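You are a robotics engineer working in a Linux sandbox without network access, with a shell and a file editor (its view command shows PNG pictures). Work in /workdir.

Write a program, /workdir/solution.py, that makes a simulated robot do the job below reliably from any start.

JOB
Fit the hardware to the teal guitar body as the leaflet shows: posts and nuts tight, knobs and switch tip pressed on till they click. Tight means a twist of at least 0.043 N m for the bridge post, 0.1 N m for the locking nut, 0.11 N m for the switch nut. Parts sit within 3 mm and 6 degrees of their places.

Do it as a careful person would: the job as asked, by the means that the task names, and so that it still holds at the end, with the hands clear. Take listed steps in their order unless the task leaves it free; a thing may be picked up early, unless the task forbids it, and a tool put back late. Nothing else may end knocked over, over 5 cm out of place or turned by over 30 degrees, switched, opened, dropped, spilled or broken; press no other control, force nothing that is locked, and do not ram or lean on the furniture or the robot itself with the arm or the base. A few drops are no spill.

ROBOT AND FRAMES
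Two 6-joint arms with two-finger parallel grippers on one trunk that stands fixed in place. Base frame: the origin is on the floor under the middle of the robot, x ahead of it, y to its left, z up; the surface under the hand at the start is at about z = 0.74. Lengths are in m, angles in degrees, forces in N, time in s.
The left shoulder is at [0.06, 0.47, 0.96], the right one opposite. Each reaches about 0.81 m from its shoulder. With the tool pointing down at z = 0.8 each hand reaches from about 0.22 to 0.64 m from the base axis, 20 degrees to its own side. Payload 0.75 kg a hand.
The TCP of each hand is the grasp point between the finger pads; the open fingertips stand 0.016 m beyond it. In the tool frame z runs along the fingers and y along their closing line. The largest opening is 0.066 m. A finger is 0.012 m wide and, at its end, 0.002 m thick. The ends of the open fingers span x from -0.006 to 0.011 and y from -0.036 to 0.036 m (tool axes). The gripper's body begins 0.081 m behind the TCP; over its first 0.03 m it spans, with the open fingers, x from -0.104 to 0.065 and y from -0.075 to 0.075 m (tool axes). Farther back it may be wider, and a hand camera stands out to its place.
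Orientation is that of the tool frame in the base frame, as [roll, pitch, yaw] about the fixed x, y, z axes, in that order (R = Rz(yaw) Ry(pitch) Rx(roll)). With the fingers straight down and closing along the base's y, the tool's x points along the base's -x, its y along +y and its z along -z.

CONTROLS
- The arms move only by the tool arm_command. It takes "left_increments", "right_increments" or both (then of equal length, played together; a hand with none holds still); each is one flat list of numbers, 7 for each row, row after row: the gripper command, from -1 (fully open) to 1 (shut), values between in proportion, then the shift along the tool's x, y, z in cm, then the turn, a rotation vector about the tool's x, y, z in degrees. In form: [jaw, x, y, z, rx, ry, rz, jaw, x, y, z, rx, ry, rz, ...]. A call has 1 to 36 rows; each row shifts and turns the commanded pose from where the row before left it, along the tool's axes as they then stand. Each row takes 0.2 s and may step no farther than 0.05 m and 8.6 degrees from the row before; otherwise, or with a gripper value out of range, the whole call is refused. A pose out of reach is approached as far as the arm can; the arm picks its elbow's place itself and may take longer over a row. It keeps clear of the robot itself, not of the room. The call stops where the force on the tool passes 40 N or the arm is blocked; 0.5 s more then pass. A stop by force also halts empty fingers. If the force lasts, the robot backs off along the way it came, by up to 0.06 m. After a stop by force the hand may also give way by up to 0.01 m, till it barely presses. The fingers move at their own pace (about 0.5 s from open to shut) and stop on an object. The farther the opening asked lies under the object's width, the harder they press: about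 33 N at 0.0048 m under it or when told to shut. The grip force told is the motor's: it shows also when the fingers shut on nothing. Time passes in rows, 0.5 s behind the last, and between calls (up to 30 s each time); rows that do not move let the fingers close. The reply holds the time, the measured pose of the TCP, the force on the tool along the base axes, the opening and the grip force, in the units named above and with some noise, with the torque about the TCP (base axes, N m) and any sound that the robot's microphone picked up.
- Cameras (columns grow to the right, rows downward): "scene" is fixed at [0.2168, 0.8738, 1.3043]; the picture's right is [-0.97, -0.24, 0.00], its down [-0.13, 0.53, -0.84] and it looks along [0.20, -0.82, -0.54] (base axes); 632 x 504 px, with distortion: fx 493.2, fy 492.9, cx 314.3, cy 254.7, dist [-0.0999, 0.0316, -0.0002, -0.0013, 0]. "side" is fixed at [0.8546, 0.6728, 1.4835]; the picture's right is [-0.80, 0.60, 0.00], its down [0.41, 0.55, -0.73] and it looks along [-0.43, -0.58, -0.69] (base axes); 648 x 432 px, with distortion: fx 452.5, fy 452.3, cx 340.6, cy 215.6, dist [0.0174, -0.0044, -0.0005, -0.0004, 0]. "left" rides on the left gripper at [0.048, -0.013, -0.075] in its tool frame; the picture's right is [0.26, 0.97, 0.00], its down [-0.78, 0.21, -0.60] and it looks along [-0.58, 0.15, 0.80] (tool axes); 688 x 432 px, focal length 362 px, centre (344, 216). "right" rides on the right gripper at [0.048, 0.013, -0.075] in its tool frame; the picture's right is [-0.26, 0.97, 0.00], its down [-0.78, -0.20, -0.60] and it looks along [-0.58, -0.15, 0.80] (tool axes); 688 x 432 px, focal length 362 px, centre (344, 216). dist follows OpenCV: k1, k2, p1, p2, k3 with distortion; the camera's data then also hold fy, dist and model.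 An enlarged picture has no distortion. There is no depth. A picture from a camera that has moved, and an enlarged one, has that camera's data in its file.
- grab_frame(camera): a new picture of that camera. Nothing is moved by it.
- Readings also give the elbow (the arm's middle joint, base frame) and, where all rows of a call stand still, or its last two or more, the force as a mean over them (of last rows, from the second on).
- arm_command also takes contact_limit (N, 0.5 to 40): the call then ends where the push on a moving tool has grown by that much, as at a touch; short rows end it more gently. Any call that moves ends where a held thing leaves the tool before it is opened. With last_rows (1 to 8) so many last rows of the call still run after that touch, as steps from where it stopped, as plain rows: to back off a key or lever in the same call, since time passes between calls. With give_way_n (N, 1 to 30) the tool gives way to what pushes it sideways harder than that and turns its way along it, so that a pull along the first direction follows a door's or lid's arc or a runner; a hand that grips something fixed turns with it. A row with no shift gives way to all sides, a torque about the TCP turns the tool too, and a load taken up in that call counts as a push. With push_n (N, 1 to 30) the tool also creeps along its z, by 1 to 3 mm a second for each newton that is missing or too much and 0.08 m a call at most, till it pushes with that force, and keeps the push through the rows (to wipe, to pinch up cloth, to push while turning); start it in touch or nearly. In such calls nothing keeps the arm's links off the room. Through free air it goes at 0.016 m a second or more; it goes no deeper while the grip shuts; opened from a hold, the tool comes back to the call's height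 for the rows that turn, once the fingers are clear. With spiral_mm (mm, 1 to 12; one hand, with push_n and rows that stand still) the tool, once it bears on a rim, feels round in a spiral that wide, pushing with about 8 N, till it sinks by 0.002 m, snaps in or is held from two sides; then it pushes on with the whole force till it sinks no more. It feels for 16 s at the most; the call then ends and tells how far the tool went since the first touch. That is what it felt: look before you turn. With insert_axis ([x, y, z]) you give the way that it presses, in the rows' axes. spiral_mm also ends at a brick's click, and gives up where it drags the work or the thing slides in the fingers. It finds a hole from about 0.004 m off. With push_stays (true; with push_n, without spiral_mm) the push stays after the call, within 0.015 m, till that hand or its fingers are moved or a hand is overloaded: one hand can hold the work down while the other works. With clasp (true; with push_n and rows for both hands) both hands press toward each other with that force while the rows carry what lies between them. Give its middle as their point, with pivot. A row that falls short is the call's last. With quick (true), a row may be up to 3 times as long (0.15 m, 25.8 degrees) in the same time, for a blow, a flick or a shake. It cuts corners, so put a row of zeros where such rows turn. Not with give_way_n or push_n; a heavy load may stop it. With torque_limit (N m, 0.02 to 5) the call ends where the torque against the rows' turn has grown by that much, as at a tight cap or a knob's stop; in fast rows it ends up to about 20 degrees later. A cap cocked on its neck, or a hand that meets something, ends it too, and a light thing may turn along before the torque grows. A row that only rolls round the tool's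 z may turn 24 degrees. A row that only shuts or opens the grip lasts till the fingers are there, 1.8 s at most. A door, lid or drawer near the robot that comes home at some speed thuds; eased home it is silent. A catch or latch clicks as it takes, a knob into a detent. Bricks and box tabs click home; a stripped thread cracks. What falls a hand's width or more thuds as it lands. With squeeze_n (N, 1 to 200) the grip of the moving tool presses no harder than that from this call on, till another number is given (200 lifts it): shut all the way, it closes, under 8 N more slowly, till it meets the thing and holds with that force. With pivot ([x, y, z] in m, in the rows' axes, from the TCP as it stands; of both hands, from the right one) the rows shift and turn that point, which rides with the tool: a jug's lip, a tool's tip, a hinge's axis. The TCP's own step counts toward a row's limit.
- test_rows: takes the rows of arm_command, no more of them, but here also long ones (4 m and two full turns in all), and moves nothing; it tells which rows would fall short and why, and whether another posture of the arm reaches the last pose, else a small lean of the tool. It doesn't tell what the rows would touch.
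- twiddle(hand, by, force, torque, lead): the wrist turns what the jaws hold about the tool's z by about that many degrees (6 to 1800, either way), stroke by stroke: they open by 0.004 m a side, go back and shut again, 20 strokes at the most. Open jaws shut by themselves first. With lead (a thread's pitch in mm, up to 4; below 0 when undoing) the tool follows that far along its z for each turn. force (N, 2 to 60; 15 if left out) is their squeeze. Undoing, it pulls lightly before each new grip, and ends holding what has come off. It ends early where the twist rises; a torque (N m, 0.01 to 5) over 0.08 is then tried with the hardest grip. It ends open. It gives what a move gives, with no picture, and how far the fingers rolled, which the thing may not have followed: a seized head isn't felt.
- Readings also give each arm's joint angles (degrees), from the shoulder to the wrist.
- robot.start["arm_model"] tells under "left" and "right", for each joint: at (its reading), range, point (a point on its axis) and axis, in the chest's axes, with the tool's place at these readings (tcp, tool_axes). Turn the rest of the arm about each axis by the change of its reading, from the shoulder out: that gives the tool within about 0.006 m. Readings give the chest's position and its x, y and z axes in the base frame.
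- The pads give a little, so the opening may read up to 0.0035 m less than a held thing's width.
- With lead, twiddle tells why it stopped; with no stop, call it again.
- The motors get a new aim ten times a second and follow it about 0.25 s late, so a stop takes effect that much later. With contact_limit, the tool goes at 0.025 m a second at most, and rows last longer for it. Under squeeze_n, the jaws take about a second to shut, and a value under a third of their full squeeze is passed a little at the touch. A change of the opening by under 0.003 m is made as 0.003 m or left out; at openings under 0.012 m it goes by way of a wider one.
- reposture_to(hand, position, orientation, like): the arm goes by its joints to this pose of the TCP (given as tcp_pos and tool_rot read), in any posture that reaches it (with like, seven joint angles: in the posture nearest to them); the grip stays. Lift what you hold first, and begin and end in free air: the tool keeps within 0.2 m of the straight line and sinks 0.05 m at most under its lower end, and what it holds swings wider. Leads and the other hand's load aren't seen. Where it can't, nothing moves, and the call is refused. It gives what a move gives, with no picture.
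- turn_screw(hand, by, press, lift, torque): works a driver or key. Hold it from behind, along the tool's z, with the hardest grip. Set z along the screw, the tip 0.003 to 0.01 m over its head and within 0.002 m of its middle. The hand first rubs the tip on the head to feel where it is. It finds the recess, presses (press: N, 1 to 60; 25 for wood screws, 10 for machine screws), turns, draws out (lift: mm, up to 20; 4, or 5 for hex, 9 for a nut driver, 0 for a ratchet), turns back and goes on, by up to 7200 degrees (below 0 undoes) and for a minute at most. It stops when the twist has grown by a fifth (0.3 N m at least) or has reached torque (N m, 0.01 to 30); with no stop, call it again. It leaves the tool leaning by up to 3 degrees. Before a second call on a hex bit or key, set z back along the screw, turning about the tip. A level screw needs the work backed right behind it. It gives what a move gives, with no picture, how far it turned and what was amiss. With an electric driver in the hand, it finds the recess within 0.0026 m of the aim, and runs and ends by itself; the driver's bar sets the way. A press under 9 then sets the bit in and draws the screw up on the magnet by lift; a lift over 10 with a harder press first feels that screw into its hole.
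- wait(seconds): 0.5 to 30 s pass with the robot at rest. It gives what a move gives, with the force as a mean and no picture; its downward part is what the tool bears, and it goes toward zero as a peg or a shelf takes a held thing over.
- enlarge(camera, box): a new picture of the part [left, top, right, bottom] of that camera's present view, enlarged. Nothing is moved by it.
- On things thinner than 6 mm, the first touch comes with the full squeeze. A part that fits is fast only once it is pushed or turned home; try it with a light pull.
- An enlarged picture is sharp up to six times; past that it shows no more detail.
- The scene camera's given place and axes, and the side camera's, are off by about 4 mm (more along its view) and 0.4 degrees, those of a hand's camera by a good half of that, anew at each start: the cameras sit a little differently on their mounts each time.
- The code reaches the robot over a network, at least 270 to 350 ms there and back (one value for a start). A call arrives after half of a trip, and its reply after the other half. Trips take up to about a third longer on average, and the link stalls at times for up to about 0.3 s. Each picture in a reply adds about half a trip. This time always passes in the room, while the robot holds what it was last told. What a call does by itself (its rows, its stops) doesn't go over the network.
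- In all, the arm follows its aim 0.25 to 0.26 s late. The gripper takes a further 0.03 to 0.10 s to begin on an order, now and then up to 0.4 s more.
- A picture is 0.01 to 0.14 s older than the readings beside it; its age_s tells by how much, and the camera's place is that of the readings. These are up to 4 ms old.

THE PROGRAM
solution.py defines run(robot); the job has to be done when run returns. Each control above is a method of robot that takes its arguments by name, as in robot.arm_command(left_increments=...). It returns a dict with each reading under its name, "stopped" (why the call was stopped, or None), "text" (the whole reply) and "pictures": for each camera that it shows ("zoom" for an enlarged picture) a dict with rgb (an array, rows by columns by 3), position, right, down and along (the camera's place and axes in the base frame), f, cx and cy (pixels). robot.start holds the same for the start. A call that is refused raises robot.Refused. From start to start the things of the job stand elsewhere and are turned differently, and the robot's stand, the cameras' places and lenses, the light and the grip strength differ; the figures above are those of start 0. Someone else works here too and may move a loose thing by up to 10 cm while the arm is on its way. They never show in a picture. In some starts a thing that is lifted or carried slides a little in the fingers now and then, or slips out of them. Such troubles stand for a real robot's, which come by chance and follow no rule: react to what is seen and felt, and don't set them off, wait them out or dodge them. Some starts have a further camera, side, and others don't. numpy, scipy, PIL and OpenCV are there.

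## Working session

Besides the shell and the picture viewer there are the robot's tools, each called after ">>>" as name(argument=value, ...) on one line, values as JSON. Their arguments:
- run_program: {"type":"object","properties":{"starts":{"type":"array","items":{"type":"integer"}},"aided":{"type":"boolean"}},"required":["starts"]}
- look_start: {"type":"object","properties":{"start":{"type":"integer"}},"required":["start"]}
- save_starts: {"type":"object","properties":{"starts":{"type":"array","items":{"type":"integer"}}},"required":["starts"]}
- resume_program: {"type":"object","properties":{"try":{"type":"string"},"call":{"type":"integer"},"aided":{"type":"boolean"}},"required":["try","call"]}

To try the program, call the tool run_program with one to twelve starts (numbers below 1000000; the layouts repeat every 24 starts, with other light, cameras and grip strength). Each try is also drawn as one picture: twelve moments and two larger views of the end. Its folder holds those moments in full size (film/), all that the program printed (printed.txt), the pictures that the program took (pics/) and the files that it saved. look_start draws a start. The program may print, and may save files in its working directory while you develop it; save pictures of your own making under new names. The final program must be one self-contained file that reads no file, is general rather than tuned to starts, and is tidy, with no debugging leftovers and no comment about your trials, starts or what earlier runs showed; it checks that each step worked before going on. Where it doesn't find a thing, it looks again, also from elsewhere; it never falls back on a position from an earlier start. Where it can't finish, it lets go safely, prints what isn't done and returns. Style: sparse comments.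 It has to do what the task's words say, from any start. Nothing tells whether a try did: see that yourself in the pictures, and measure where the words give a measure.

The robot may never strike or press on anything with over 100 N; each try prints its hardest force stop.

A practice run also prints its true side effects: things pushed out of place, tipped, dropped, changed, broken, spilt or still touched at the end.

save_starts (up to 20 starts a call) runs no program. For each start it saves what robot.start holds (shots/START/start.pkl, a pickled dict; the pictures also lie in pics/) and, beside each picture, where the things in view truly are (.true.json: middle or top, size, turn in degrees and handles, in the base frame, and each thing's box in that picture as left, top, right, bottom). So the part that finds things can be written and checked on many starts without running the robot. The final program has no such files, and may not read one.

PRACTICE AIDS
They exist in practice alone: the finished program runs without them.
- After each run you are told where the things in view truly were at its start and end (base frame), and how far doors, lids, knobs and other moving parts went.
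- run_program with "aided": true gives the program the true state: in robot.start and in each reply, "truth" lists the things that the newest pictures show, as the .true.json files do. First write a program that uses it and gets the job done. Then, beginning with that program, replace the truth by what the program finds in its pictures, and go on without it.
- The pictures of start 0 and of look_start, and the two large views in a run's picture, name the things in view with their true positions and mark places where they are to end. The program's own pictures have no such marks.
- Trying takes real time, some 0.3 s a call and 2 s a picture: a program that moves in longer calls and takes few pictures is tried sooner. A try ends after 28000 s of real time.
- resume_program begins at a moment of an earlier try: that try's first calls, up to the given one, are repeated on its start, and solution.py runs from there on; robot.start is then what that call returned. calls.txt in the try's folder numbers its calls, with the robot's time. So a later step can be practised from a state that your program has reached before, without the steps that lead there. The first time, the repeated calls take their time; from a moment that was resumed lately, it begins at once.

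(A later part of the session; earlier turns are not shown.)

```bash
cd /workdir; cat src/p7_find.py; cat dev/lg.sh; cat dev/off.py
```

```text
# ---------------------------------------------------------------- finding the parts

def unexplained(world, chart, on_body):
    """Cells of the bench, or of the body, where nothing is known to lie."""
    outline = world.body @ (BODY_OUTLINE * MM)
    free = chart.inside(outline, -4 * MM) if on_body else ~chart.inside(outline, 0.004)
    for part in world.parts:
        if part.pose is not None:
            free &= ~chart.inside(footprint(part.kind.shape, part.pose), 4 * MM)
    free[:chart.index((world.front - 0.015, 0))[0]] = False
    return free


def find_flat(world, kind, pictures, z):
    """The best match for a flat part that lies at height z."""
    shape = kind.shape
    chart = Chart(z + shape.curves[0][0][2] * MM, 2 * MM, (0.2, -0.8), (0.88, 0.6)).gather(pictures)
    chart.tensor *= unexplained(world, chart, z > world.table + 0.03)[..., None]
    found = [(None, 0.)]
    for pose in chart.seek(Drawn(shape.curves[0]), z, 8, kind.turns):
        views = best_views(pictures, pose.p, 5)
        for shift in (0, -4 * MM, 4 * MM):
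            ways = level_freedom(0.004, 0.0004, 3)
            found.append(fit(views, shape, pose + pose.R[:, 0] * shift, ways, (2, 1.4, 1, 0.7, 0.5), 1.5 * MM)[:2])
        if max(match for _, match in found) > 0.5:
            break
    return max(found, key=lambda f: f[1])


def specks(world, pictures, on_body):
    """Places where something small may lie, the clearest first."""
    chart = Chart(world.body.p[2] + 6 * MM if on_body else world.mat.p[2] + 2 * MM, 1.5 * MM).gather(pictures)
    a, b, c = cv2.split(cv2.GaussianBlur(chart.tensor, (0, 0), 3.3))
    tall = cv2.dilate(cv2.morphologyEx(np.uint8(world.hull > world.table + 0.03), cv2.MORPH_OPEN, disc(5)), disc(3))
    free = unexplained(world, chart, on_body)
    if not on_body:
        free &= (cv2.resize(tall, chart.shape[::-1]) == 0) & ~chart.inside(world.body @ (BODY_OUTLINE * MM), 0.018)
    known = [pose @ (np.array(at) * MM) for pose, things in ((world.mat, MAT_SOLIDS), (world.body, FIXTURES)) for _, at in things]
    found = [chart.point(at) for at in peaks((a + c) / 2 - np.hypot((a - c) / 2, b), 6, 0.1) if free[at]]
    found = [X for X in found if min(norm((X - there)[:2]) for there in known) > 5 * MM]
    return [np.r_[X[:2], world.support(X) + 6 * MM] for X in found]


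def lying(shape, tilt, yaw):
    """The pose of a turned shape with its middle over the origin and its lowest point on the origin's level."""
    R = about(2, rad(yaw)) @ about(1, rad(tilt))
    middle = R @ UP * shape.height / 2
    return Pose((-middle[0], -middle[1], -(shape.corners @ R[2]).min()), R)


def any_way(shift, angle):
    return freedom(*[('shift', way, shift) for way in np.eye(3)], *[('turn', way, angle) for way in np.eye(3)])


def yaws_at(tilt, step):
    return np.linspace(0, 360, 1 + int(360 / step * np.sin(rad(tilt))), endpoint=False)


def attitudes(kind, grain):
    """All the ways in which a part may be turned, a few grains apart at its edges."""
    step = deg(2.2 * grain / kind.shape.radius)
    if kind.round:
        step, most = min(1.5 * step, 22.5), 180 / len(kind.sides)
        angles = [(yaw, tilt, 0) for tilt in np.linspace(0, most, 1 + round(most / step)) for yaw in yaws_at(tilt, step)]
    else:
        angles = itertools.product(np.arange(0, 360 / kind.turns, step), np.arange(-6, 7, 1.5) * step, (0, -18, 18, -40, 40, -65, 65, -90, 90, 180))
    return Rotation.from_euler('ZYX', list(angles), degrees=True).as_matrix()


def edge_volume(world, pictures, chart):
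    """Levels over a chart, and for eight directions how much of an edge the pictures agree on there that nothing known explains."""
    cells, heights = world.chart.index(chart.point(np.dstack(np.indices(chart.shape)))), world.with_parts(world.known)
    high, low = cv2.dilate(heights, disc(1 + chart.cell / MM))[cells], cv2.erode(heights, disc(3))[cells]
    plain = (high - low < 1.2 * MM) & (high < world.floor[cells] + MM)
    clear = (world.floor[cells] > world.table - 0.01) & (world.ground[cells] < high + 0.045)
    levels, layers = np.arange(low.min(), high.max() + 0.025, 1.5 * chart.cell), []
    for chart.z in levels:
        a, b, c = cv2.split(chart.gather(pictures).tensor)
        across = np.array([a * x * x + 2 * b * x * y + c * y * y for x, y, _ in heading(np.arange(8) * 22.5).tolist()])
        edges = np.maximum(3 * across - 2 * (a + c), 0)
        edges = (edges - cv2.blur(edges.mean(0), (9, 9))) * (plain | (chart.z > high + chart.cell)) * clear
        layers.append(np.int16(100 * edges - 5 - 30 * (chart.z < low - 2 * chart.cell)))
    return levels, np.stack(layers, 1)


def rummage(world, kind, pictures, X, reach):
    """Likely poses of a part within reach of X, however it may lie, from wide pictures; the best first."""
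    shape, cell = kind.shape, max(kind.shape.radius / 14, MM)
    chart = Chart(0, cell, X[:2] - reach - shape.radius, X[:2] + reach + shape.radius)
    levels, volume = edge_volume(world, pictures, chart)
    pad, turns = int(norm(shape.corners - kind.middle, axis=1).max() / cell) + 2, attitudes(kind, cell)
    best, which = np.zeros((2, *volume.shape[1:]), np.int16)
    volume = np.pad(volume, [(0, 0)] + [(pad, pad)] * 3, constant_values=-10)
    windows = np.lib.stride_tricks.sliding_window_view(volume, best.shape, (1, 2, 3))
    for i, R in enumerate(turns):
        points, tangents = shape.edges(R[2] * 0.25, 3 * cell)
        points, tangents, total = (points - kind.middle) @ R.T, tangents @ R.T, np.zeros_like(best)
        taps = np.c_[np.round(-bearing(tangents) / 22.5) % 8, np.round(points / cell / (1, 1, 1.5))[:, [2, 0, 1]] + pad]
        for tap in taps[abs(tangents[:, 2]) < 0.8].astype(int):
            total += windows[tuple(tap)]
        which[total > best] = i
        np.maximum(best, total, out=best)
    for x, y in peaks(np.float32(best.max(0)), max(8 * MM, shape.radius / 2) / cell):
        z = best[:, x, y].argmax()
        R = turns[which[z, x, y]]
        yield Pose((*chart.point((x, y))[:2], levels[z]) - R @ kind.middle, R)


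def guesses(shape, poses, pictures, X, reach, heights):
    """The poses, each at the place within reach of X and at one of the heights where it explains most edges; the best first."""
    grain, views, found = max(0.6 * MM, shape.radius / 42), [], []
    steps = np.arange(-reach, reach, grain)
    grid = np.stack(np.meshgrid(X[0] + steps, X[1] + steps, heights), -1).reshape(-1, 3)
    for picture in pictures:
        small = picture.shrunk(grain / picture.grain(X))
        shifts = np.round(small.project(grid) - small.project(X)).astype(int)
        r = min(abs(shifts).max(), 48)
        views.append((small, r, tuple(np.clip(shifts + r, 0, 2 * r).T[::-1])))
    for pose in poses:
        total = 0
        for small, r, cells in views:
            _, uv, n = outline_in(small, shape, pose + X, 2.5 * grain)
            total = total + scores(small, uv, n, r)[cells] - 0.25 * len(uv)
        found.append((total.max(), pose + grid[total.argmax()]))
    return [pose for _, pose in sorted(found, key=lambda f: -f[0])]


def appraise(kind, pictures, pose):
    """Fits a pose to close-ups; gives its merit, which is about the length of edges in mm that it explains beyond chance, and itself."""
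    slacks, step, chance = ((0.9, 0.6, 0.4, 0.3), MM, 0.4) if kind.round else ((2, 1.4, 1, 0.7, 0.5, 0.35), 1.5 * MM, 0.3)
    pose, match, _ = fit(pictures, kind.shape, pose, any_way(2 * MM, 10), slacks, step, pose @ kind.middle)
    return (match - chance) * np.mean([p.sees(outline_in(p, kind.shape, pose, MM)[0]).sum() for p in pictures]), pose


def best_of(kind, pictures, poses):
    found = [appraise(kind, pictures, pose) for pose in poses]
    found.append(appraise(kind, pictures, max(found, key=lambda f: f[0])[1] @ kind.over))
    return sorted(found, key=lambda f: -f[0])


def identify(world, kind, pictures, X):
    """Merits and poses of a small part that rests on the bench near X."""
    low = min(world.support(X + 0.022 * heading(a)) for a in range(0, 360, 30))
    high = max(world.support(X + 0.012 * heading(a)) for a in range(0, 360, 30))
    uneven = 0 < high - low < 0.015
    levels = np.linspace(low, high, 6) if uneven else np.unique([low, world.support(X), high])
    poses = [lying(kind.shape, tilt, yaw) for tilt in {*kind.rests, *range(0, 181 * uneven, 15)} for yaw in yaws_at(tilt, 16)]
    return best_of(kind, pictures, guesses(kind.shape, poses, pictures, X, 0.015, levels)[:3])


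def scrutinise(kind, pictures, pose):
    """Merits and poses of a part that lies near a pose, however it may be turned."""
    X, turns = pose @ kind.middle, attitudes(kind, 0.8 * MM) if kind.round else None
    if not kind.round:
        angles = itertools.product(np.add.outer(range(0, 360, 180 * kind.turns), (-4, 0, 4)).ravel(), (-7, 0, 7), range(0, 360, 18))
        turns = pose.R @ Rotation.from_euler('ZYX', list(angles), degrees=True).as_matrix()
    poses = [Pose(-R @ kind.middle, R) for R in turns]
    return best_of(kind, pictures, [pose] + guesses(kind.shape, poses, pictures, X, 0.014, X[2] + np.arange(-9, 10, 1.5) * MM)[:5])


def missing(world, kind=None):
    held = [arm.held for arm in world.bot.arms]
    return [p for p in world.parts if p.pose is None and p not in held and kind in (None, p.kind)]


def missing_small(world):
    return list(dict.fromkeys(part.kind for part in missing(world) if part.kind.round))


def taken(world, X, margin):
    loose = [part for part in world.parts if part.pose is not None and part.kind.round and not part.fitted]
    return any(norm(part.middle() - X) < part.kind.shape.radius + margin for part in loose)


def assign(world, found):
    """Gives the missing parts the best of these (merit, pose, kind) that make sense."""
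    for _, pose, kind in sorted(found, key=lambda f: -f[0]):
        middle = pose @ kind.middle
        mirage = sum(norm(middle - X) < 4 * MM for X in world.vain_grasps) > 2
        if missing(world, kind) and not mirage and not (kind.round and taken(world, middle, 0.)) and world.admits(kind.shape, pose):
            part = min(missing(world, kind), key=lambda part: 1 if part.last is None else norm(part.middle(part.last) - middle))
            part.pose = pose + UP * max(world.table - (pose @ kind.shape.corners)[:, 2].min(), 0)
            world.clear_away(kind.shape, pose)
    world.build(world.body, world.mat)


def examine(world, spots):
    """Takes a close look at these places and assigns the small parts that show there."""
    views = [(X, pictures) for X, pictures in zip(spots, close_ups(world, spots, 0.027)) if pictures]
    assign(world, [(merit, pose, kind) for X, pictures in views for kind in missing_small(world)
                   for merit, pose in identify(world, kind, pictures, X) if merit > 4])
    assign(world, [(merit, pose, kind) for X, pictures in views if not taken(world, X, 8 * MM) for kind in missing_small(world)
                   for merit, pose in scrutinise(kind, pictures, Pose(X - kind.middle)) if merit > kind.sure])


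def hunt(world, pictures, near=None):
    """Seeks all missing parts in wide pictures."""
    for part in missing(world):
        for z in () if part.kind.round else np.array([14 * MM] * (part.kind is GUARDS) + [0, BODY_DEPTH]) + world.table:
            pose, match = find_flat(world, part.kind, pictures, z)
            if match > 0.4 and part.last is not None:
                assign(world, inspect(world, part.kind, pose))
            elif match > 0.4:
                part.pose = pose
                world.clear_away(part.kind.shape, pose)
                if abs(z - world.table - 14 * MM) < MM:
                    world.stand = pose
            if part.pose is not None:
                break
    world.build(world.body, world.mat)
    small = lambda: sum(part.kind.round for part in missing(world))
    spots = specks(world, pictures, False) + specks(world, pictures, True) if small() else []
    if near is None:
        spots.sort(key=lambda X: not -0.13 < (world.mat.inv @ X)[1] < 0.2 or X[2] > world.table + 0.03)
    else:
        spots = [X for X in spots if norm(X - near) < 0.2]
        spots.sort(key=lambda X: norm(X - near) > 0.12)
    for _ in range(5):
        spots, batch = [X for X in spots if not taken(world, X, 8 * MM)], []
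        for X in spots:
            if len(batch) < small() + 2 and all(norm(X - other) > 0.02 for other in batch):
                batch.append(X)
        if not batch or not small():
            break
        examine(world, batch)
        spots = [X for X in spots if min(norm(X - other) for other in batch) > 0.008]


def inspect(world, kind, pose):
    """Looks from three sides for a part near a pose; assigns it if it shows clearly, and gives the fainter finds."""
    pictures = close_ups(world, [pose @ kind.middle], kind.shape.radius + 0.016)[0]
    found = [(merit, pose, kind) for merit, pose in (scrutinise(kind, pictures, pose) if pictures else ()) if merit > 0.45 * kind.sure]
    assign(world, [f for f in found if f[0] > kind.sure])
    return found


def search(world, part):
    """Finds a lost part: where it was last seen, round there, then all over the bench."""
    bot, kind, faint, part.just_seen = world.bot, part.kind, [], True
    if part.last is not None:
        X = part.middle(part.last)
        if world.admits(kind.shape, part.last):
            faint += inspect(world, kind, part.last)
        X[2] = world.support(X) + 6 * MM
        if part.pose is None:
            arm, around = bot.nearer(X), [X + 0.08 * heading(a) for a in range(0, 360, 60)] + [X]
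            pictures = [arm.look() for _ in visit(arm, around, 0.02, 5, (0.22, 0.3), world.obstacles(), stops=9)]
            for pose in itertools.islice(rummage(world, kind, pictures, X, 0.115), 4):
                faint += inspect(world, kind, pose)
                if part.pose is not None:
                    return
            assign(world, faint)
            hunt(world, pictures, X)
    if part.pose is None:
        for arm in bot.arms:
            travel(arm, PARK, world.obstacles())
        hunt(world, sweep(bot.left) + sweep(bot.right))
    if part.pose is None:
        world.vain_grasps.clear()
        raise Trouble('the %s is nowhere to be seen' % kind.name)


def follow_body(world, arm):
    """Finds the body anew, as it may have been pushed; what lies on it goes along."""
    old = world.body
    targets = old @ (np.array(STUDS + POTS[::3] + GUARD_PINS + SWITCHES) * MM)
    pictures = [arm.look() for _ in visit(arm, targets, 0.04, 2, (0.22, 0.3), world.obstacles(), stops=4)]
    new = Chart(old.p[2], 4 * MM, old.p[:2] - 0.38, old.p[:2] + 0.38).gather(pictures).seek(BODY, old.p[2], 1)[0]
    new, match, _ = fit(pictures, BODY, new, level_freedom(0.005, 0, 2), (4, 3, 2, 1.4, 1, 0.7, 0.5), 1.5 * MM)
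    world.body_checked = True
    if match > 0.3 and norm(new @ old.inv @ targets - targets, axis=1).max() > 3 * MM:
        for part in world.parts:
            if part.pose is not None and world.support(part.middle()) > world.table + 0.03:
                part.pose = new @ old.inv @ part.pose
        world.build(new, world.mat)


def take_bearings(world, prior):
    """Calibrates both arms finely on close-ups of the fixtures."""
    marks = [(0, shape, at) for shape, at in FIXTURES] + [(1, shape, at) for shape, at in MAT_MARKS]
    poses, pictures, sightings = (world.body, world.mat), [], []
    targets = [poses[thing] @ (np.array(at) * MM + UP * 5 * MM) for thing, _, at in marks]
    halves = [0.045 if shape is CAVITY else 0.024 for _, shape, _ in marks]
    for arm in world.bot.arms:
        for chosen in visit(arm, targets, halves, 3, (0.12, 0.19), world.obstacles(), 3, 10):
            for k in chosen:
                (thing, shape, at), picture = marks[k], arm.look(targets[k], halves[k])
                seen = sighting(picture, shape, at, poses[thing])
                if seen:
                    picture.rgb, picture.levels = None, {}
                    pictures.append(picture)
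                    sightings.append((thing, *seen))
    require(len(sightings) > 20, 'the fixtures of the body do not show')
    poses, miss = calibrate_finely(world.bot.arms, pictures, sightings, poses, prior)
    require(miss < MM, 'the cameras do not agree')
    world.build(*poses)


def survey(bot):
    for arm in bot.arms:
        arm.reset()
        arm.move([PARK])
    pictures = sweep(bot.left) + sweep(bot.right)
    prior, top = calibrate_roughly(bot.arms, pictures), BENCH + BODY_DEPTH
    things = [(shape, Chart(z, cell).gather(pictures).seek(shape, z, 1)[0]) for shape, z, cell in ((BODY, top, 4 * MM), (MAT, BENCH + MAT_DEPTH, 3 * MM))]
    world = World(bot, *calibrate_on(bot.arms, pictures, things, top, prior, (5, 4, 3, 2, 1.5, 1, 0.7, 0.5)), pictures)
    take_bearings(world, prior)
    counts = {GUARDS: 1, RINGS: 2, PICKUPS: 2, TAILPIECES: 1, BRIDGES: 1, POSTS: 2, SPACERS: 2, NUTS: 2, KNOBS: 4, TIPS: 1}
    world.parts = [Part(kind) for kind, count in counts.items() for _ in range(count)]
    world.parts += [Part(kind, world.mat @ Pose(np.array(at) * MM)) for kind, (_, at) in zip((WASHERS, SWITCH_NUTS), MAT_MARKS[2:])]
    hunt(world, [picture.arm.place_picture(picture) for picture in pictures])
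    return world
#!/bin/bash
# lg.sh RUN from to  (call numbers)
awk -v a=$2 -v b=$3 '{n=substr($1,2)+0} n>=a && n<=b' /workdir/runs/$1/out.txt | grep -v "${4:-stops so far: [0-9]*$\|nudge\|revolve\|travel\|let_go\| sink\| put \| pick \|set_down\|set_yaw}" | sed 's/ turn \[[^]]*\] F/ F/; s/ lead \[.*//; s/  */ /g; s/tilt /t/g; s/yaw /y/g' | cut -c1-200
import sys,pickle,glob,cv2,time,numpy as np
np.set_printoptions(precision=2,suppress=True,linewidth=200)
for f in sorted(glob.glob('/workdir/src/p*.py')): exec(compile(open(f).read(),f,'exec'))
class Fake: pass
def fakebot(n):
    r=Fake(); r.start=pickle.load(open(f'/workdir/shots/{n}/start.pkl','rb')); return Bot(r)
def shots(run,only=None):
    out=[]
    for i,s in enumerate(pickle.load(open(run+'/shots.pkl','rb'))):
        if only and not any(o in s['name'] for o in only): continue
        f=glob.glob('%s/s%03d_*'%(run,i))[0]
        p=Picture(cv2.imread(f)[:,:,::-1].copy(),s['f'],s['c'],Pose(s['p'],s['R'])); p.i=i
        p.__dict__.update({k:v for k,v in s.items() if k not in('p','R','tool')})
        if 'tool' in s:
            p.tool=Pose(*s['tool']); p.fingers=s.get('fingers') or [(p.pose.inv@p.tool)@c for c in finger_hulls(p.opening)]
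        out.append(p)
    return out
def draw(pic,shape=None,pose=None,im=None,col=(0,255,0),step=.6e-3,text=None):
    if im is None: im=np.ascontiguousarray(pic.rgb[:,:,::-1]).astype(np.uint8)
    if shape is not None:
        for u in outline_in(pic,shape,pose,step)[1]:
            if abs(u).max()<3000: cv2.circle(im,(int(u[0]*16),int(u[1]*16)),14,col,-1,cv2.LINE_AA,4)
    if text: cv2.putText(im,text,(125,20),0,.6,(0,255,255),2)
    return im
def grid(ims,cols,s=1,crop=0,out='/workdir/pics/t.png'):
    ims=[i[:,crop:i.shape[1]-crop] for i in ims]
    if s!=1: ims=[cv2.resize(i,None,fx=s,fy=s,interpolation=cv2.INTER_AREA) for i in ims]
    h=max(i.shape[0] for i in ims); w=max(i.shape[1] for i in ims)
    ims=[np.pad(i,((0,h-i.shape[0]),(0,w-i.shape[1]),(0,0))) for i in ims]
    while len(ims)%cols: ims.append(ims[0]*0)
    cv2.imwrite(out,np.vstack([np.hstack(ims[i:i+cols]) for i in range(0,len(ims),cols)]))
def rect(pic,O,a,b,ea,eb,k=16,step=2):
    xs=np.arange(-ea,ea,1/k); ys=np.arange(eb[1],eb[0],-1/k)
    P=O+xs[None,:,None]*a/1000+ys[:,None,None]*b/1000
    im=cv2.remap(pic.rgb[:,:,::-1],pic.project(P).astype(np.float32),None,cv2.INTER_LINEAR); g=im.copy()
    for x in range(-int(ea//step)*step,int(ea)+1,step):
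        u=int((x+ea)*k); cv2.line(g,(u,0),(u,len(ys)),(0,255,0) if x%(5*step) else (0,0,255)); cv2.putText(im,str(x),(u-5,10),0,.33,(255,255,0))
    for y in range(-int(-eb[0]//step)*step,int(eb[1])+1,step):
        v=int((eb[1]-y)*k); cv2.line(g,(0,v),(len(xs),v),(0,255,0) if y%(5*step) else (0,0,255)); cv2.putText(im,str(y),(0,v+3),0,.33,(255,255,0))
    im=cv2.addWeighted(im,.8,g,.2,0); cv2.putText(im,getattr(pic,'name',''),(30,len(ys)-5),0,.5,(0,255,255)); return im
def tri(pics,uvs):
    A=np.zeros((3,3));b=np.zeros(3)
    for p,uv in zip(pics,uvs):
        d=unit(p.ray(uv)); M=np.eye(3)-np.outer(d,d); A+=M;b+=M@p.pose.p
    return np.linalg.solve(A,b)
def side(pic,O,ea=12,eb=(-6,20),**k):
    d=unit((O-pic.pose.p)*[1,1,0]); return rect(pic,np.array(O),np.cross(d,UP),UP,ea,eb,**k)
def survey_of(run,n=None,only=['wide']):
    n=int(run.split('start')[-1]) if n is None else n
    b=fakebot(n%24); P=shots(run,only)
    for p in P: p.arm=b.left if p.side=='left' else b.right; p.arm.place_picture(p)
    return b,P
def calibrated(run):
    b,P=survey_of(run)
    for a,c in zip(b.arms,pickle.load(open(run+'/cal.pkl','rb'))[0]): a.offset,a.mount=c[:6],c[6:]
    for p in P: p.arm.place_picture(p)
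    return b,P
def mosaic(P,z,cell=.001,slant=45,**k):
    ch=Chart(z,cell,**k); A=np.array([np.where(ch.shown(p,slant)[...,None]>0,ch.warp(p,p.rgb),np.nan) for p in P],np.float16)
    import warnings; warnings.simplefilter('ignore')
    out=np.zeros(A.shape[1:],np.uint8)
    for i in range(0,len(out),50): out[i:i+50]=np.nan_to_num(np.nanmedian(A[:,i:i+50].astype(np.float32),0))
    return ch,out
def topview(ch,im,step=.05):
    im=np.ascontiguousarray(im[::-1,::-1,::-1]); H,W=im.shape[:2]
    for x in np.arange(.0,1,step):
        r=int(H-1-(x-ch.low[0])/ch.cell); cv2.line(im,(0,r),(12,r),(0,255,0)); cv2.putText(im,'%.2f'%x,(14,r+4),0,.4,(0,255,0))
    for y in np.arange(-.8,.8,step):
        c=int(W-1-(y-ch.low[1])/ch.cell); cv2.line(im,(c,0),(c,12),(0,255,0)); cv2.putText(im,'%.2f'%y,(c-14,24),0,.35,(0,255,0))
    return im
import json
def truth(n):
    T={}
    for f in glob.glob('/workdir/shots/%d/pics/*.true.json'%(n%24)):
        for t in json.load(open(f))['things']: T[t['name'],tuple(t['centre'])]=t
    return list(T.values())
def known(n):
    run='runs/013_start%d'%n; b,P=calibrated(run); c=pickle.load(open(run+'/cal.pkl','rb')); return b,P,Pose(*c[1]),Pose(*c[2])
def surveyed(run,only=None):
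    n=int(run.split('start')[-1]); b=fakebot(n%24); c=pickle.load(open(run+'/cal.pkl','rb'))
    for a,v in zip(b.arms,c[0]): a.offset,a.mount=v[:6],v[6:]
    P=shots(run,only)
    for p in P: p.arm=b.left if p.side=='left' else b.right; p.arm.place_picture(p)
    return b,P,Pose(*c[1]),Pose(*c[2]),c
def finely(run,use=None):
    b,P,G,M,c=surveyed(run); S=[];Q=[]
    for p in P:
        if p.name.startswith('mark') and int(p.name[4:])<17:
            k=int(p.name[4:]); t=int(k>=13); s=sighting(p,*(FIXTURES+MAT_MARKS)[k],(G,M)[t])
            if s: S.append((t,*s)); Q.append(p)
    (G,M),miss=calibrate_finely(b.arms,Q,S,(G,M),c[3]); print('miss',miss/MM,len(S))
    for p in P: p.arm.place_picture(p)
    return b,P,G,M,c,S,Q
def plan_view(P,pose,z,x=(-200,200),y=(-280,200),k=2,n=5):
    xs=np.arange(*x,1/k); ys=np.arange(y[1],y[0],-1/k); X=pose@(np.dstack([*np.meshgrid(xs,ys),np.full((len(ys),len(xs)),z)])*MM)
    A=[];W=[]
    for p in P:
        uv=p.project(X).astype(np.float32); ok=cv2.remap(p.free(),uv,None,cv2.INTER_NEAREST)>0
        if ok.any(): A.append(cv2.remap(p.rgb[:,:,::-1],uv,None,cv2.INTER_LINEAR)); W.append((ok*unit(p.pose.p-X)[...,2]).astype(np.float32))
    A=np.array(A); o=np.argsort(-np.array(W),0)[:n]
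    im=np.median(np.take_along_axis(A,o[...,None],0),0); im=np.uint8(np.clip(255*(im/255)**.6,0,255)).copy()
    for v in range(x[0],x[1],20): u=int((v-x[0])*k); cv2.line(im,(u,0),(u,8),(0,255,0)); cv2.putText(im,str(v),(u-12,20),0,.33,(0,255,0))
    for v in range(y[0],y[1],20): u=int((y[1]-v)*k); cv2.line(im,(0,u),(8,u),(0,255,0)); cv2.putText(im,str(v),(10,u+4),0,.33,(0,255,0))
    return im
KINDS={k.name:k for k in (POSTS,SPACERS,NUTS,KNOBS,TIPS,WASHERS,SWITCH_NUTS,TAILPIECES,BRIDGES,PICKUPS,RINGS,GUARDS)}
exec(open('/workdir/dev/state.py').read())
def world_of(run,call=None):
    run='/workdir/runs/'+run; n=int(run.split('start')[-1]); b=fakebot(n%24)
    return load_state(b,open(run+('/state_%d.bin'%call if call else '/state.bin'),'rb').read())
def log_of(run): return pickle.load(open('/workdir/runs/'+run+'/log.pkl','rb'))
def truth_at(L,call,name=''):
    return [(t['name'],t['centre'],t['size'],t['yaw'],t['tilt']) for t in L[call-1]['r'].get('truth',[]) if name in t['name']]
```

```bash
cd /workdir; cat src/p3_models.py; grep -n "RESULT\|TROUBLE" runs/030_start47/out.txt | tail -40
```

```text
# ---------------------------------------------------------------- shapes

PAD = np.array([3.3, 0, 16.4]) * MM


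def blade(depth):
    """Corners of a finger's section at a depth from its end, in mm, for the finger on the tool's +y side."""
    return [(x, y, 16.4 - depth) for x in (-1.8 - 0.355 * depth, 8.3 + 0.19 * depth) for y in (0.09 * depth, 1.5 + 0.47 * depth)]


def both_fingers(points, opening):
    return [np.array(points) * MM * (1, side, 1) + (0, side * opening / 2, 0) for side in (-1, 1)]


def finger_hulls(opening):
    knuckle = [(x, y, z) for x, z in ((16, -28), (25, -40), (29, -46), (29, -56), (-24, -50), (0, -62)) for y in (4.5, 28)]
    return both_fingers(blade(-0.4) + blade(66), opening - 0.5 * MM) + both_fingers(knuckle, opening)


def box(x, y, z, step):
    axes = [np.linspace(a, b, 2 + int((b - a) / step)) for a, b in (x, y, z)]
    points = np.array(list(itertools.product(*axes)))
    return points[((points == points.min(0)) | (points == points.max(0))).any(1)]


FINGERTIP = np.vstack([resample(np.array(blade(d))[[0, 1, 3, 2]], 2.8)[0] for d in (0, 2, 5, 8, 12, 16, 21, 26)] + [blade(0)])
FINGER = np.vstack([blade(d) for d in range(0, 67, 11)] + [box((-24, 29), (5, 28), (-56, -46), 14), [(25, 16, -40)]])
HAND = MM * np.vstack([box((-25, 25), (-76, 76), (-105, -79), 16), box((-104, -25), (-25, 25), (-140, -97), 16),
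                       box((-22, 22), (-34, 34), (-24, 1), 15) @ about(1, rad(-37)).T + (48, 0, -75),
                       box((-30, 30), (-35, 35), (-230, -130), 30)])

POST = Turned([(0, 0), (1.8, 0), (2.7, 1.3), (2.7, 8), (7.9, 8), (7.9, 12), (2, 12), (2, 20.4), (1, 22), (0, 22)], (2, 7))
SPACER = Turned([(4.2, 0), (7, 0), (7, 7.6), (6.6, 8), (4.2, 8), (3.5, 7.3), (3.5, 0.7)])
NUT = Turned([(4.2, 0), (7.9, 0), (7.9, 8.8), (7, 10.8), (0, 12), (0, 8), (3.3, 8), (3.3, 0.8)])
KNOB = Turned([(4.2, 0), (12.4, 0), (12.4, 10.4), (11.5, 13.1), (7.6, 14), (0, 14), (0, 9), (3.3, 9), (3.3, 0.8)])
TIP = Turned([(2.9, 0), (4.5, 0), (4.5, 8.7), (4.85, 13), (3.5, 15.8), (0, 16.6), (0, 8), (2.1, 8), (2.1, 0.8)], (3,))
WASHER = Turned([(6.5, 0), (17, 0), (17, 1.5), (16.7, 1.8), (6.8, 1.8), (6.4, 1.4)])
WASHER.cloud += UP * 2 * MM  # a thin part that the fingers must stay well above
SWITCH_NUT = Turned([(7.1, 0), (9.5, 0), (9.5, 5.7), (9.2, 6), (7.1, 6), (6.35, 5.3), (6.35, 0.7)])
TAILPIECE = Plate(oblong(0, 0, 11, 100.6, 18, 9), oblong(0, 0, 11, 59.4, 16.2, 3), tiers=[oblong(0, 0, 15, 54.4, 11.1, 1.5)],
                  holes=[circle(x, 0, 11, 3.7) for x in (-41, 41)], dots=[circle(10.35 * i - 25.9, 6, 9, 1.5)[:, [0, 2, 1]] for i in range(6)])
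BRIDGE = Plate(oblong(0, 0, 9, 86.6, 13.7, 6.85), oblong(0, 0, 9, 62.6, 8.8, 0.01),
               *[oblong(10.4 * i - 26, 2.1 - 2.1 * (i % 3), 12, 8.6, 2.8, 0.3) for i in range(6)], holes=[circle(x, 0, 9, 2.6) for x in (-37, 37)])
PICKUP = Plate(oblong(0, 0, 25.2, 70, 38, 3), *[circle(10.2 * i - 25.5, y, 26, 2.3) for i in range(6) for y in (-9, 9)],
               tiers=[oblong(0, 0, 26, 68.4, 36.4, 2.5)])
RING = Plate(oblong(0, 0, 8, 89, 46, 3), oblong(0, 0, 8, 72, 40.2, 3.5), windows=[oblong(0, 0, 7.3, 70.7, 38.9, 3.2)], glance=0.1)
GUARD_OUTLINE = 1.008 * np.array([
    (63.6, -4.9), (63.1, 2.3), (61.9, 9.7), (60.6, 14.5), (58.9, 17.9), (56.1, 19), (52.5, 19.7), (44, 20.6), (24.4, 21.5),
    (4.3, 21.9), (-17.6, 21.9), (-31.3, 21.6), (-44, 20.9), (-53.3, 19.8), (-56.9, 18.9), (-58.9, 17.8), (-60.2, 13.4),
    (-59.7, 7.9), (-58.3, 3.7), (-56.1, -0.3), (-53.7, -3.4), (-49.1, -7.8), (-44.4, -11.1), (-36.7, -14.3), (-30.3, -16),
    (-18.6, -18.1), (-2, -20.2), (22.5, -22.6), (38.9, -24.2), (46.1, -24.3), (53.4, -23), (57.2, -21.2), (61, -17.4),
    (62.7, -13.7), (63.5, -9.4)])
GUARD = Plate(level(GUARD_OUTLINE, 3), holes=[circle(-46, 4.3, 3, 2.5), circle(46, -4.3, 3, 2.5)], glance=0.1)
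STAND = [Flat(oblong(0, 0, -10, 92, 48, 0.5)), *[Flat(oblong(x, 0, 0, 8, 36, 0.5)) for x in (-35, 35)]]

BUSHING = Turned([(3.3, 0), (5.87, 0), (5.87, 2.5), (5.4, 3), (4.35, 3), (3.3, 1.8)], (0,))
STUD = Turned([(0, 0), (3.03, 0), (3.03, 23.8), (2, 25), (0, 25)])
SHAFT = Turned([(0, 2.5), (3, 2.5), (3, 11.3), (2, 13), (0, 13)], (2,))
HEXAGON = Flat(circle(0, 0, 2.5, 6.25, 6))
POT = Group((SHAFT, (0, 0, 0)), (HEXAGON, (0, 0, 0)))
GUARD_PIN = Turned([(0, 0), (5, 0), (5, 8), (2, 8), (2, 13.5), (1.05, 15.2), (0, 15.2)], (4,))
SWITCH = Turned([(0, 0), (6, 0), (6, 4.4), (5, 5.5), (5, 7), (1.8, 7), (1.8, 19.8), (1, 21), (0, 21)], (5, 6))
CAVITY = Drawn(oblong(0, 0, 0, 71.8, 39.8, 3.5))
SOCKET = Turned([(3.5, 0), (6, 0), (6, 9.8), (5.8, 10), (4.2, 10), (3.5, 9.3)])

# The body's own frame lies on its top between the bushings, with y toward its tail.
BODY_OUTLINE = level([
    (-113, 153), (-128, 140), (-144, 116), (-150, 97), (-153, 80), (-153, 50), (-146, 21), (-134, -7), (-114, -36), (-105, -57),
    (-103, -78), (-106, -104), (-118, -146), (-121, -166), (-121, -183), (-116, -195), (-108, -204), (-101, -206), (-91, -206),
    (-71, -194), (-54, -195), (-42, -204), (-35, -220), (-30, -243), (26, -243), (57, -253), (77, -253), (94, -248), (103, -241),
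    (112, -230), (117, -217), (118, -202), (113, -176), (93, -126), (91, -115), (92, -98), (97, -77), (102, -67), (133, -21),
    (147, 11), (151, 29), (152, 60), (149, 77), (140, 98), (131, 112), (116, 125), (97, 136), (72, 144), (-8, 159), (-45, 165),
    (-72, 165), (-97, 160)], 0) + (1.2, -0.6, 0)
BODY_DEPTH = 49 * MM
BUSHINGS = [(37, 0, 0), (-37, 0, 0)]
STUDS = [(41, 44, 0), (-41, 44, 0)]
POTS = [(-74, 126, 0), (-110, 88, 0), (-118, 37, 0), (-98, -11, 0)]
GUARD_PINS = [(-70, -62, 0), (-78, -154, 0)]
CAVITIES = [(0, -46, 0), (0, -144, 0)]
SWITCHES = [(76, -209, 0)]
HOLLOWS = [*[oblong(x, y, -11, 71, 39, 3) for x, y, z in CAVITIES], oblong(0, -211, -16, 58, 72, 3)]
FIXTURES = [(shape, at) for shape, places in ((BUSHING, BUSHINGS), (STUD, STUDS), (POT, POTS), (GUARD_PIN, GUARD_PINS),
                                              (CAVITY, CAVITIES), (SWITCH, SWITCHES)) for at in places]
BODY = Group((Drawn(BODY_OUTLINE), (0, 0, 0)), *[(CAVITY, at) for at in CAVITIES], *[(BUSHING, at) for at in BUSHINGS],
             *[(HEXAGON, at) for at in POTS])

# The mat's own frame lies on its top under the washer's stand.
MAT_OUTLINE = oblong(0, 56, 0, 290, 170, 0.1)
MAT_DEPTH = 10 * MM
SOCKETS = [(-58, 0, 0), (-116, 0, 0)]
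MAT = Drawn(MAT_OUTLINE, circle(0, 0, 9.8, 17), circle(58, 0, 14, 9.3), *[circle(x, y, 10, 6) for x, y, z in SOCKETS])
MAT_STANDS = [(Flat(circle(0, 0, 8, r), tiers=[circle(0, 0, top, 5)]), (x, 0, 0)) for x, r, top in ((0, 11, 10), (58, 9, 12))]
MAT_SOLIDS = [*[(SOCKET, at) for at in SOCKETS], *MAT_STANDS, (Flat(circle(0, 0, 8, 2)), (116, 0, 0)),
              *[(Flat(circle(0, 0, 7, 3)), (x, y, 0)) for x in (0, 58) for y in (56, 112)]]
MAT_MARKS = [*[(SOCKET, at) for at in SOCKETS], (WASHER, (0, 0, 8)), (SWITCH_NUT, (58, 0, 8))]
CRADLE_PEG = Flat(circle(0, 0, -16, 7))
BODY_SOLIDS = [*[(shape, at) for shape, at in FIXTURES if isinstance(shape, Turned)], *[(s, at) for s in (SHAFT, HEXAGON) for at in POTS],
               *[(CRADLE_PEG, at) for at in ((0, 162, 0), (-110, 162, 0), (91, 146, 0), (-131, -22, 0), (70, -256, 0))]]
225:[397 722s] RESULT POSTS ok 263
334:[513 970s] RESULT POSTS ok 249
381:[553 1026s] RESULT SPACERS ok 56
420:[585 1074s] RESULT SPACERS ok 48
492:[647 1175s] RESULT TAILPIECES ok 100
592:[757 1409s] RESULT NUTS ok 234
709:[879 1660s] RESULT NUTS ok 252
768:[928 1744s] RESULT BRIDGES ok 84
829:[979 1831s] RESULT PICKUPS ok 87
863:[1006 1876s] RESULT PICKUPS ok 45
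958:[1087 2005s] RESULT RINGS ok 129
1039:[1159 2117s] RESULT RINGS ok 112
1072:[1187 2166s] RESULT GUARDS ok 49
1642:[1658 2864s] RESULT WASHERS ok 697
1857:[1924 3306s]   screw TROUBLE the hand was stopped
2020:[2132 3622s] RESULT SWITCH_NUTS FAILED 758 
```

```bash
cd /workdir; dev/lg.sh 030_start47 1187 1400 | head -70; ls runs/030_start47/*.bin
```

```text
[1187 2166s] spot 0s (P[415.6 17. 796.7] t0.0 y-90.0, 0.9059) s218 was P[415.2 16.6 796.1] t0.0 y-90.2
[1187 2166s] fit_part 49s 
[1187 2166s] RESULT GUARDS ok 49
[1187 2166s] ===== WASHERS
[1187 2166s] plan_take 0s (left, P[484.5 361.9 757.4] t0.0 y-15.0, P[ 3.3 0. 16.5] t180.0 y180.0, 0.034) switch washer
[1191 2177s] spot 0s (P[484.6 362.4 757.2] t0.0 y-15.0, 0.7822) s219 was P[484.5 361.9 757.4] t0.0 y-15.0
[1194 2183s] home 3s miss [ 0.26 0.14 -0.22]
[1197 2187s] check_load 0s 0.8101 s220 grip [-1.48 -0.02 -2.12] axis [ 0. -0. -1.] q[15. 31. 97. -2. 52. -1.] open 32.1 sq 10
[1197 2187s] plan_place 0s Place(P[336. 12. 739.5] t0.0 y0.0) 
[1199 2195s] aim_by 8s [0. 0. 0.] s220
[1200 2195s] check_load 0s 0.7891 s221 grip [-1.49 0.01 -2.01] axis [ 0. -0. -1.] q[62. 48. 70. -2. 60. 45.] open 32.1 sq 10
[1203 2200s] home 3s miss [ 0.42 -0.1 0.5 ]
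[1207 2204s] spot 0s (P[335.8 12.1 738.7] t0.0 y-15.0, 0.7471) s222 was P[336. 12. 739.5] t0.0 y-15.0
[1207 2204s] plan_take 0s (right, P[335.8 12.1 738.7] t0.0 y0.0, P[ 3.3 0. 16.5] t180.0 y180.0, 0.034) switch washer
[1211 2217s] spot 0s (P[335.1 12.1 738.9] t0.0 y0.0, 0.7257) s223 was P[335.8 12.1 738.7] t0.0 y0.0
[1214 2222s] home 3s miss [-0.24 -0.57 -1.92]
[1215 2224s] bear 2.0 got [ 0.17 -1.74 -2.24] z 738.7 F [-2.7 -6.3 1.6]
[1216 2225s] bear 2.0 got [0.23 1. 0.16] z 738.8 F [ 2.9 6.7 -0.9]
[1216 2225s] touch_down 2s 
[1219 2229s] check_load 0s 0.6783 s224 grip [ 0.6 -0.05 0.23] axis [ 0.02 0. -1. ] q[60. 54. 57. -1. 69. 63.] open 33.2 sq 9
[1219 2229s] plan_place 0s Place(P[ 344. -116. 739.5] t0.0 y0.0) 
[1221 2235s] aim_by 6s [0. 0. 0.] s224
[1222 2235s] check_load 0s 0.7883 s225 grip [ 0.59 -0.06 -0.04] axis [-0. 0. -1.] q[52. 36. 96. -0. 48. -6.] open 33.2 sq 9
[1225 2240s] home 3s miss [-0.97 -1.15 -0.44]
[1232 2249s] spot 0s (P[ 345.3 -114.8 739.2] t0.0 y59.9, 0.7311) s226 was P[ 344. -116. 739.5] t0.0 y60.0
[1232 2249s] plan_take 0s (right, P[ 345.3 -114.8 739.2] t0.0 y60.0, P[ 3.3 0. 16.5] t180.0 y180.0, 0.034) switch washer
[1235 2254s] spot 0s (P[ 345. -114.5 738.9] t0.0 y60.0, 0.7623) s227 was P[ 345.3 -114.8 739.2] t0.0 y60.0
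[1238 2259s] home 3s miss [-0.3 -0.15 0.11]
[1239 2260s] bear 2.0 got [0.7 0.67 0.01] z 738.9 F [ 2.3 4.1 -1.6]
[1239 2260s] touch_down 1s 
[1242 2264s] check_load 0s 0.7749 s228 grip [ 1.32 0.09 -0.1 ] axis [-0.01 0. -1. ] q[52. 36. 92. -1. 51. -5.] open 33.2 sq 10
[1242 2264s] plan_place 0s Place(P[ 344. -116. 739.5] t0.0 y0.0) 
[1244 2268s] aim_by 3s [0. 0. 0.] s228
[1245 2268s] check_load 0s 0.7888 s229 grip [ 1.34 0.1 -0.13] axis [-0.01 0. -1. ] q[52. 35. 97. -1. 46. -5.] open 33.2 sq 10
[1248 2272s] home 3s miss [-0.97 -1.32 -0.27]
[1253 2278s] spot 0s (P[ 343.6 -116.1 739.3] t0.0 y59.9, 0.7413) s230 was P[ 344. -116. 739.5] t0.0 y60.0
[1253 2278s] plan_take 0s (right, P[ 343.6 -116.1 739.3] t0.0 y60.0, P[ 3.3 0. 16.5] t180.0 y180.0, 0.034) switch washer
[1256 2284s] spot 0s (P[ 343.7 -115.7 738.8] t0.0 y59.9, 0.7444) s231 was P[ 343.6 -116.1 739.3] t0.0 y60.0
[1259 2289s] home 3s miss [-0.01 0.35 -0.48]
[1260 2291s] bear 2.0 got [-0.26 -0.07 -0.73] z 738.7 F [-2.8 -4.9 5.8]
[1260 2291s] touch_down 1s 
[1263 2295s] check_load 0s 0.7665 s232 grip [ 0.78 0.01 -0.1 ] axis [ 0. 0. -1.] q[52. 36. 92. -0. 52. -5.] open 33.5 sq 10
[1263 2295s] plan_place 0s Place(P[ 344. -116. 739.5] t0.0 y0.0) 
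[1265 2298s] aim_by 3s [0. 0. 0.] s232
[1266 2298s] check_load 0s 0.7916 s233 grip [ 0.82 0.02 -0.21] axis [-0. 0. -1.] q[52. 36. 97. -1. 47. -5.] open 33.5 sq 10
[1273 2308s] home 8s miss [0.69 0.89 0.11]
[1278 2314s] spot 0s (P[ 343.7 -116.1 738.7] t0.0 y60.0, 0.7546) s234 was P[ 344. -116. 739.5] t0.0 y60.0
[1278 2314s] plan_take 0s (right, P[ 343.7 -116.1 738.7] t0.0 y60.0, P[ 3.3 0. 16.5] t180.0 y180.0, 0.034) switch washer
[1281 2319s] spot 0s (P[ 343.6 -115.9 739. ] t0.0 y59.8, 0.752) s235 was P[ 343.7 -116.1 738.7] t0.0 y60.0
[1286 2327s] home 5s miss [-0.44 -0.54 -0.41]
[1287 2328s] bear 2.0 got [-0.21 -0.03 -0.7 ] z 738.9 F [-2.8 -4.8 4.8]
[1287 2328s] touch_down 1s 
[1290 2332s] check_load 0s 0.7588 s236 grip [ 1.51 0.02 -0.12] axis [ 0. 0. -1.] q[52. 35. 92. -1. 51. -5.] open 33.5 sq 10
[1290 2332s] plan_place 0s Place(P[ 344. -116. 739.5] t0.0 y0.0) 
[1292 2336s] aim_by 3s [0. 0. 0.] s236
[1293 2336s] check_load 0s 0.7917 s237 grip [ 1.5 0.02 -0.1 ] axis [ 0. 0. -1.] q[52. 36. 96. -1. 47. -5.] open 33.2 sq 11
[1296 2340s] home 3s miss [-0.29 -0.27 -0.63]
[1300 2345s] spot 0s (P[ 344.3 -115.1 738.9] t0.0 y60.0, 0.736) s238 was P[ 344. -116. 739.5] t0.0 y60.0
[1300 2345s] plan_take 0s (right, P[ 344.3 -115.1 738.9] t0.0 y60.0, P[ 3.3 0. 16.5] t180.0 y180.0, 0.034) switch washer
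[1303 2351s] spot 0s (P[ 344.4 -115.1 738.9] t0.0 y60.0, 0.7608) s239 was P[ 344.3 -115.1 738.9] t0.0 y60.0
[1306 2356s] home 3s miss [ 0.65 1.43 -0.17]
[1307 2358s] bear 2.0 got [-0.13 -0.19 -0.27] z 738.9 F [-3.4 -4.8 6. ]
[1307 2358s] touch_down 1s 
[1310 2362s] check_load 0s 0.79 s240 grip [-1.03 0.04 -0.26] axis [-0. 0. -1.] q[52. 35. 92. -0. 52. -5.] open 33.5 sq 10
[1310 2362s] plan_place 0s Place(P[ 344. -116. 739.5] t0.0 y0.0) 
[1312 2365s] aim_by 3s [0. 0. 0.] s240
[1313 2365s] check_load 0s 0.8034 s241 grip [-1.01 0.04 -0.33] axis [-0. 0. -1.] q[52. 35. 97. -1. 46. -4.] open 33.5 sq 11
[1316 2370s] home 3s miss [-0.67 -0.57 1.14]
[1323 2379s] spot 0s (P[ 343.8 -116.2 739.2] t0.0 y59.8, 0.745) s242 was P[ 344. -116. 739.5] t0.0 y60.0
[1323 2379s] plan_take 0s (right, P[ 343.8 -116.2 739.2] t0.0 y60.0, P[ 0.5 0. 16.5] t180.0 y180.0, 0.034) switch washer
runs/030_start47/state.bin
runs/030_start47/state_1006.bin
runs/030_start47/state_1087.bin
runs/030_start47/state_1159.bin
runs/030_start47/state_1187.bin
runs/030_start47/state_1658.bin
runs/030_start47/state_2133.bin
runs/030_start47/state_397.bin
runs/030_start47/state_513.bin
runs/030_start47/state_553.bin
runs/030_start47/state_585.bin
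runs/030_start47/state_647.bin
runs/030_start47/state_757.bin
runs/030_start47/state_879.bin
runs/030_start47/state_928.bin
runs/030_start47/state_979.bin
```

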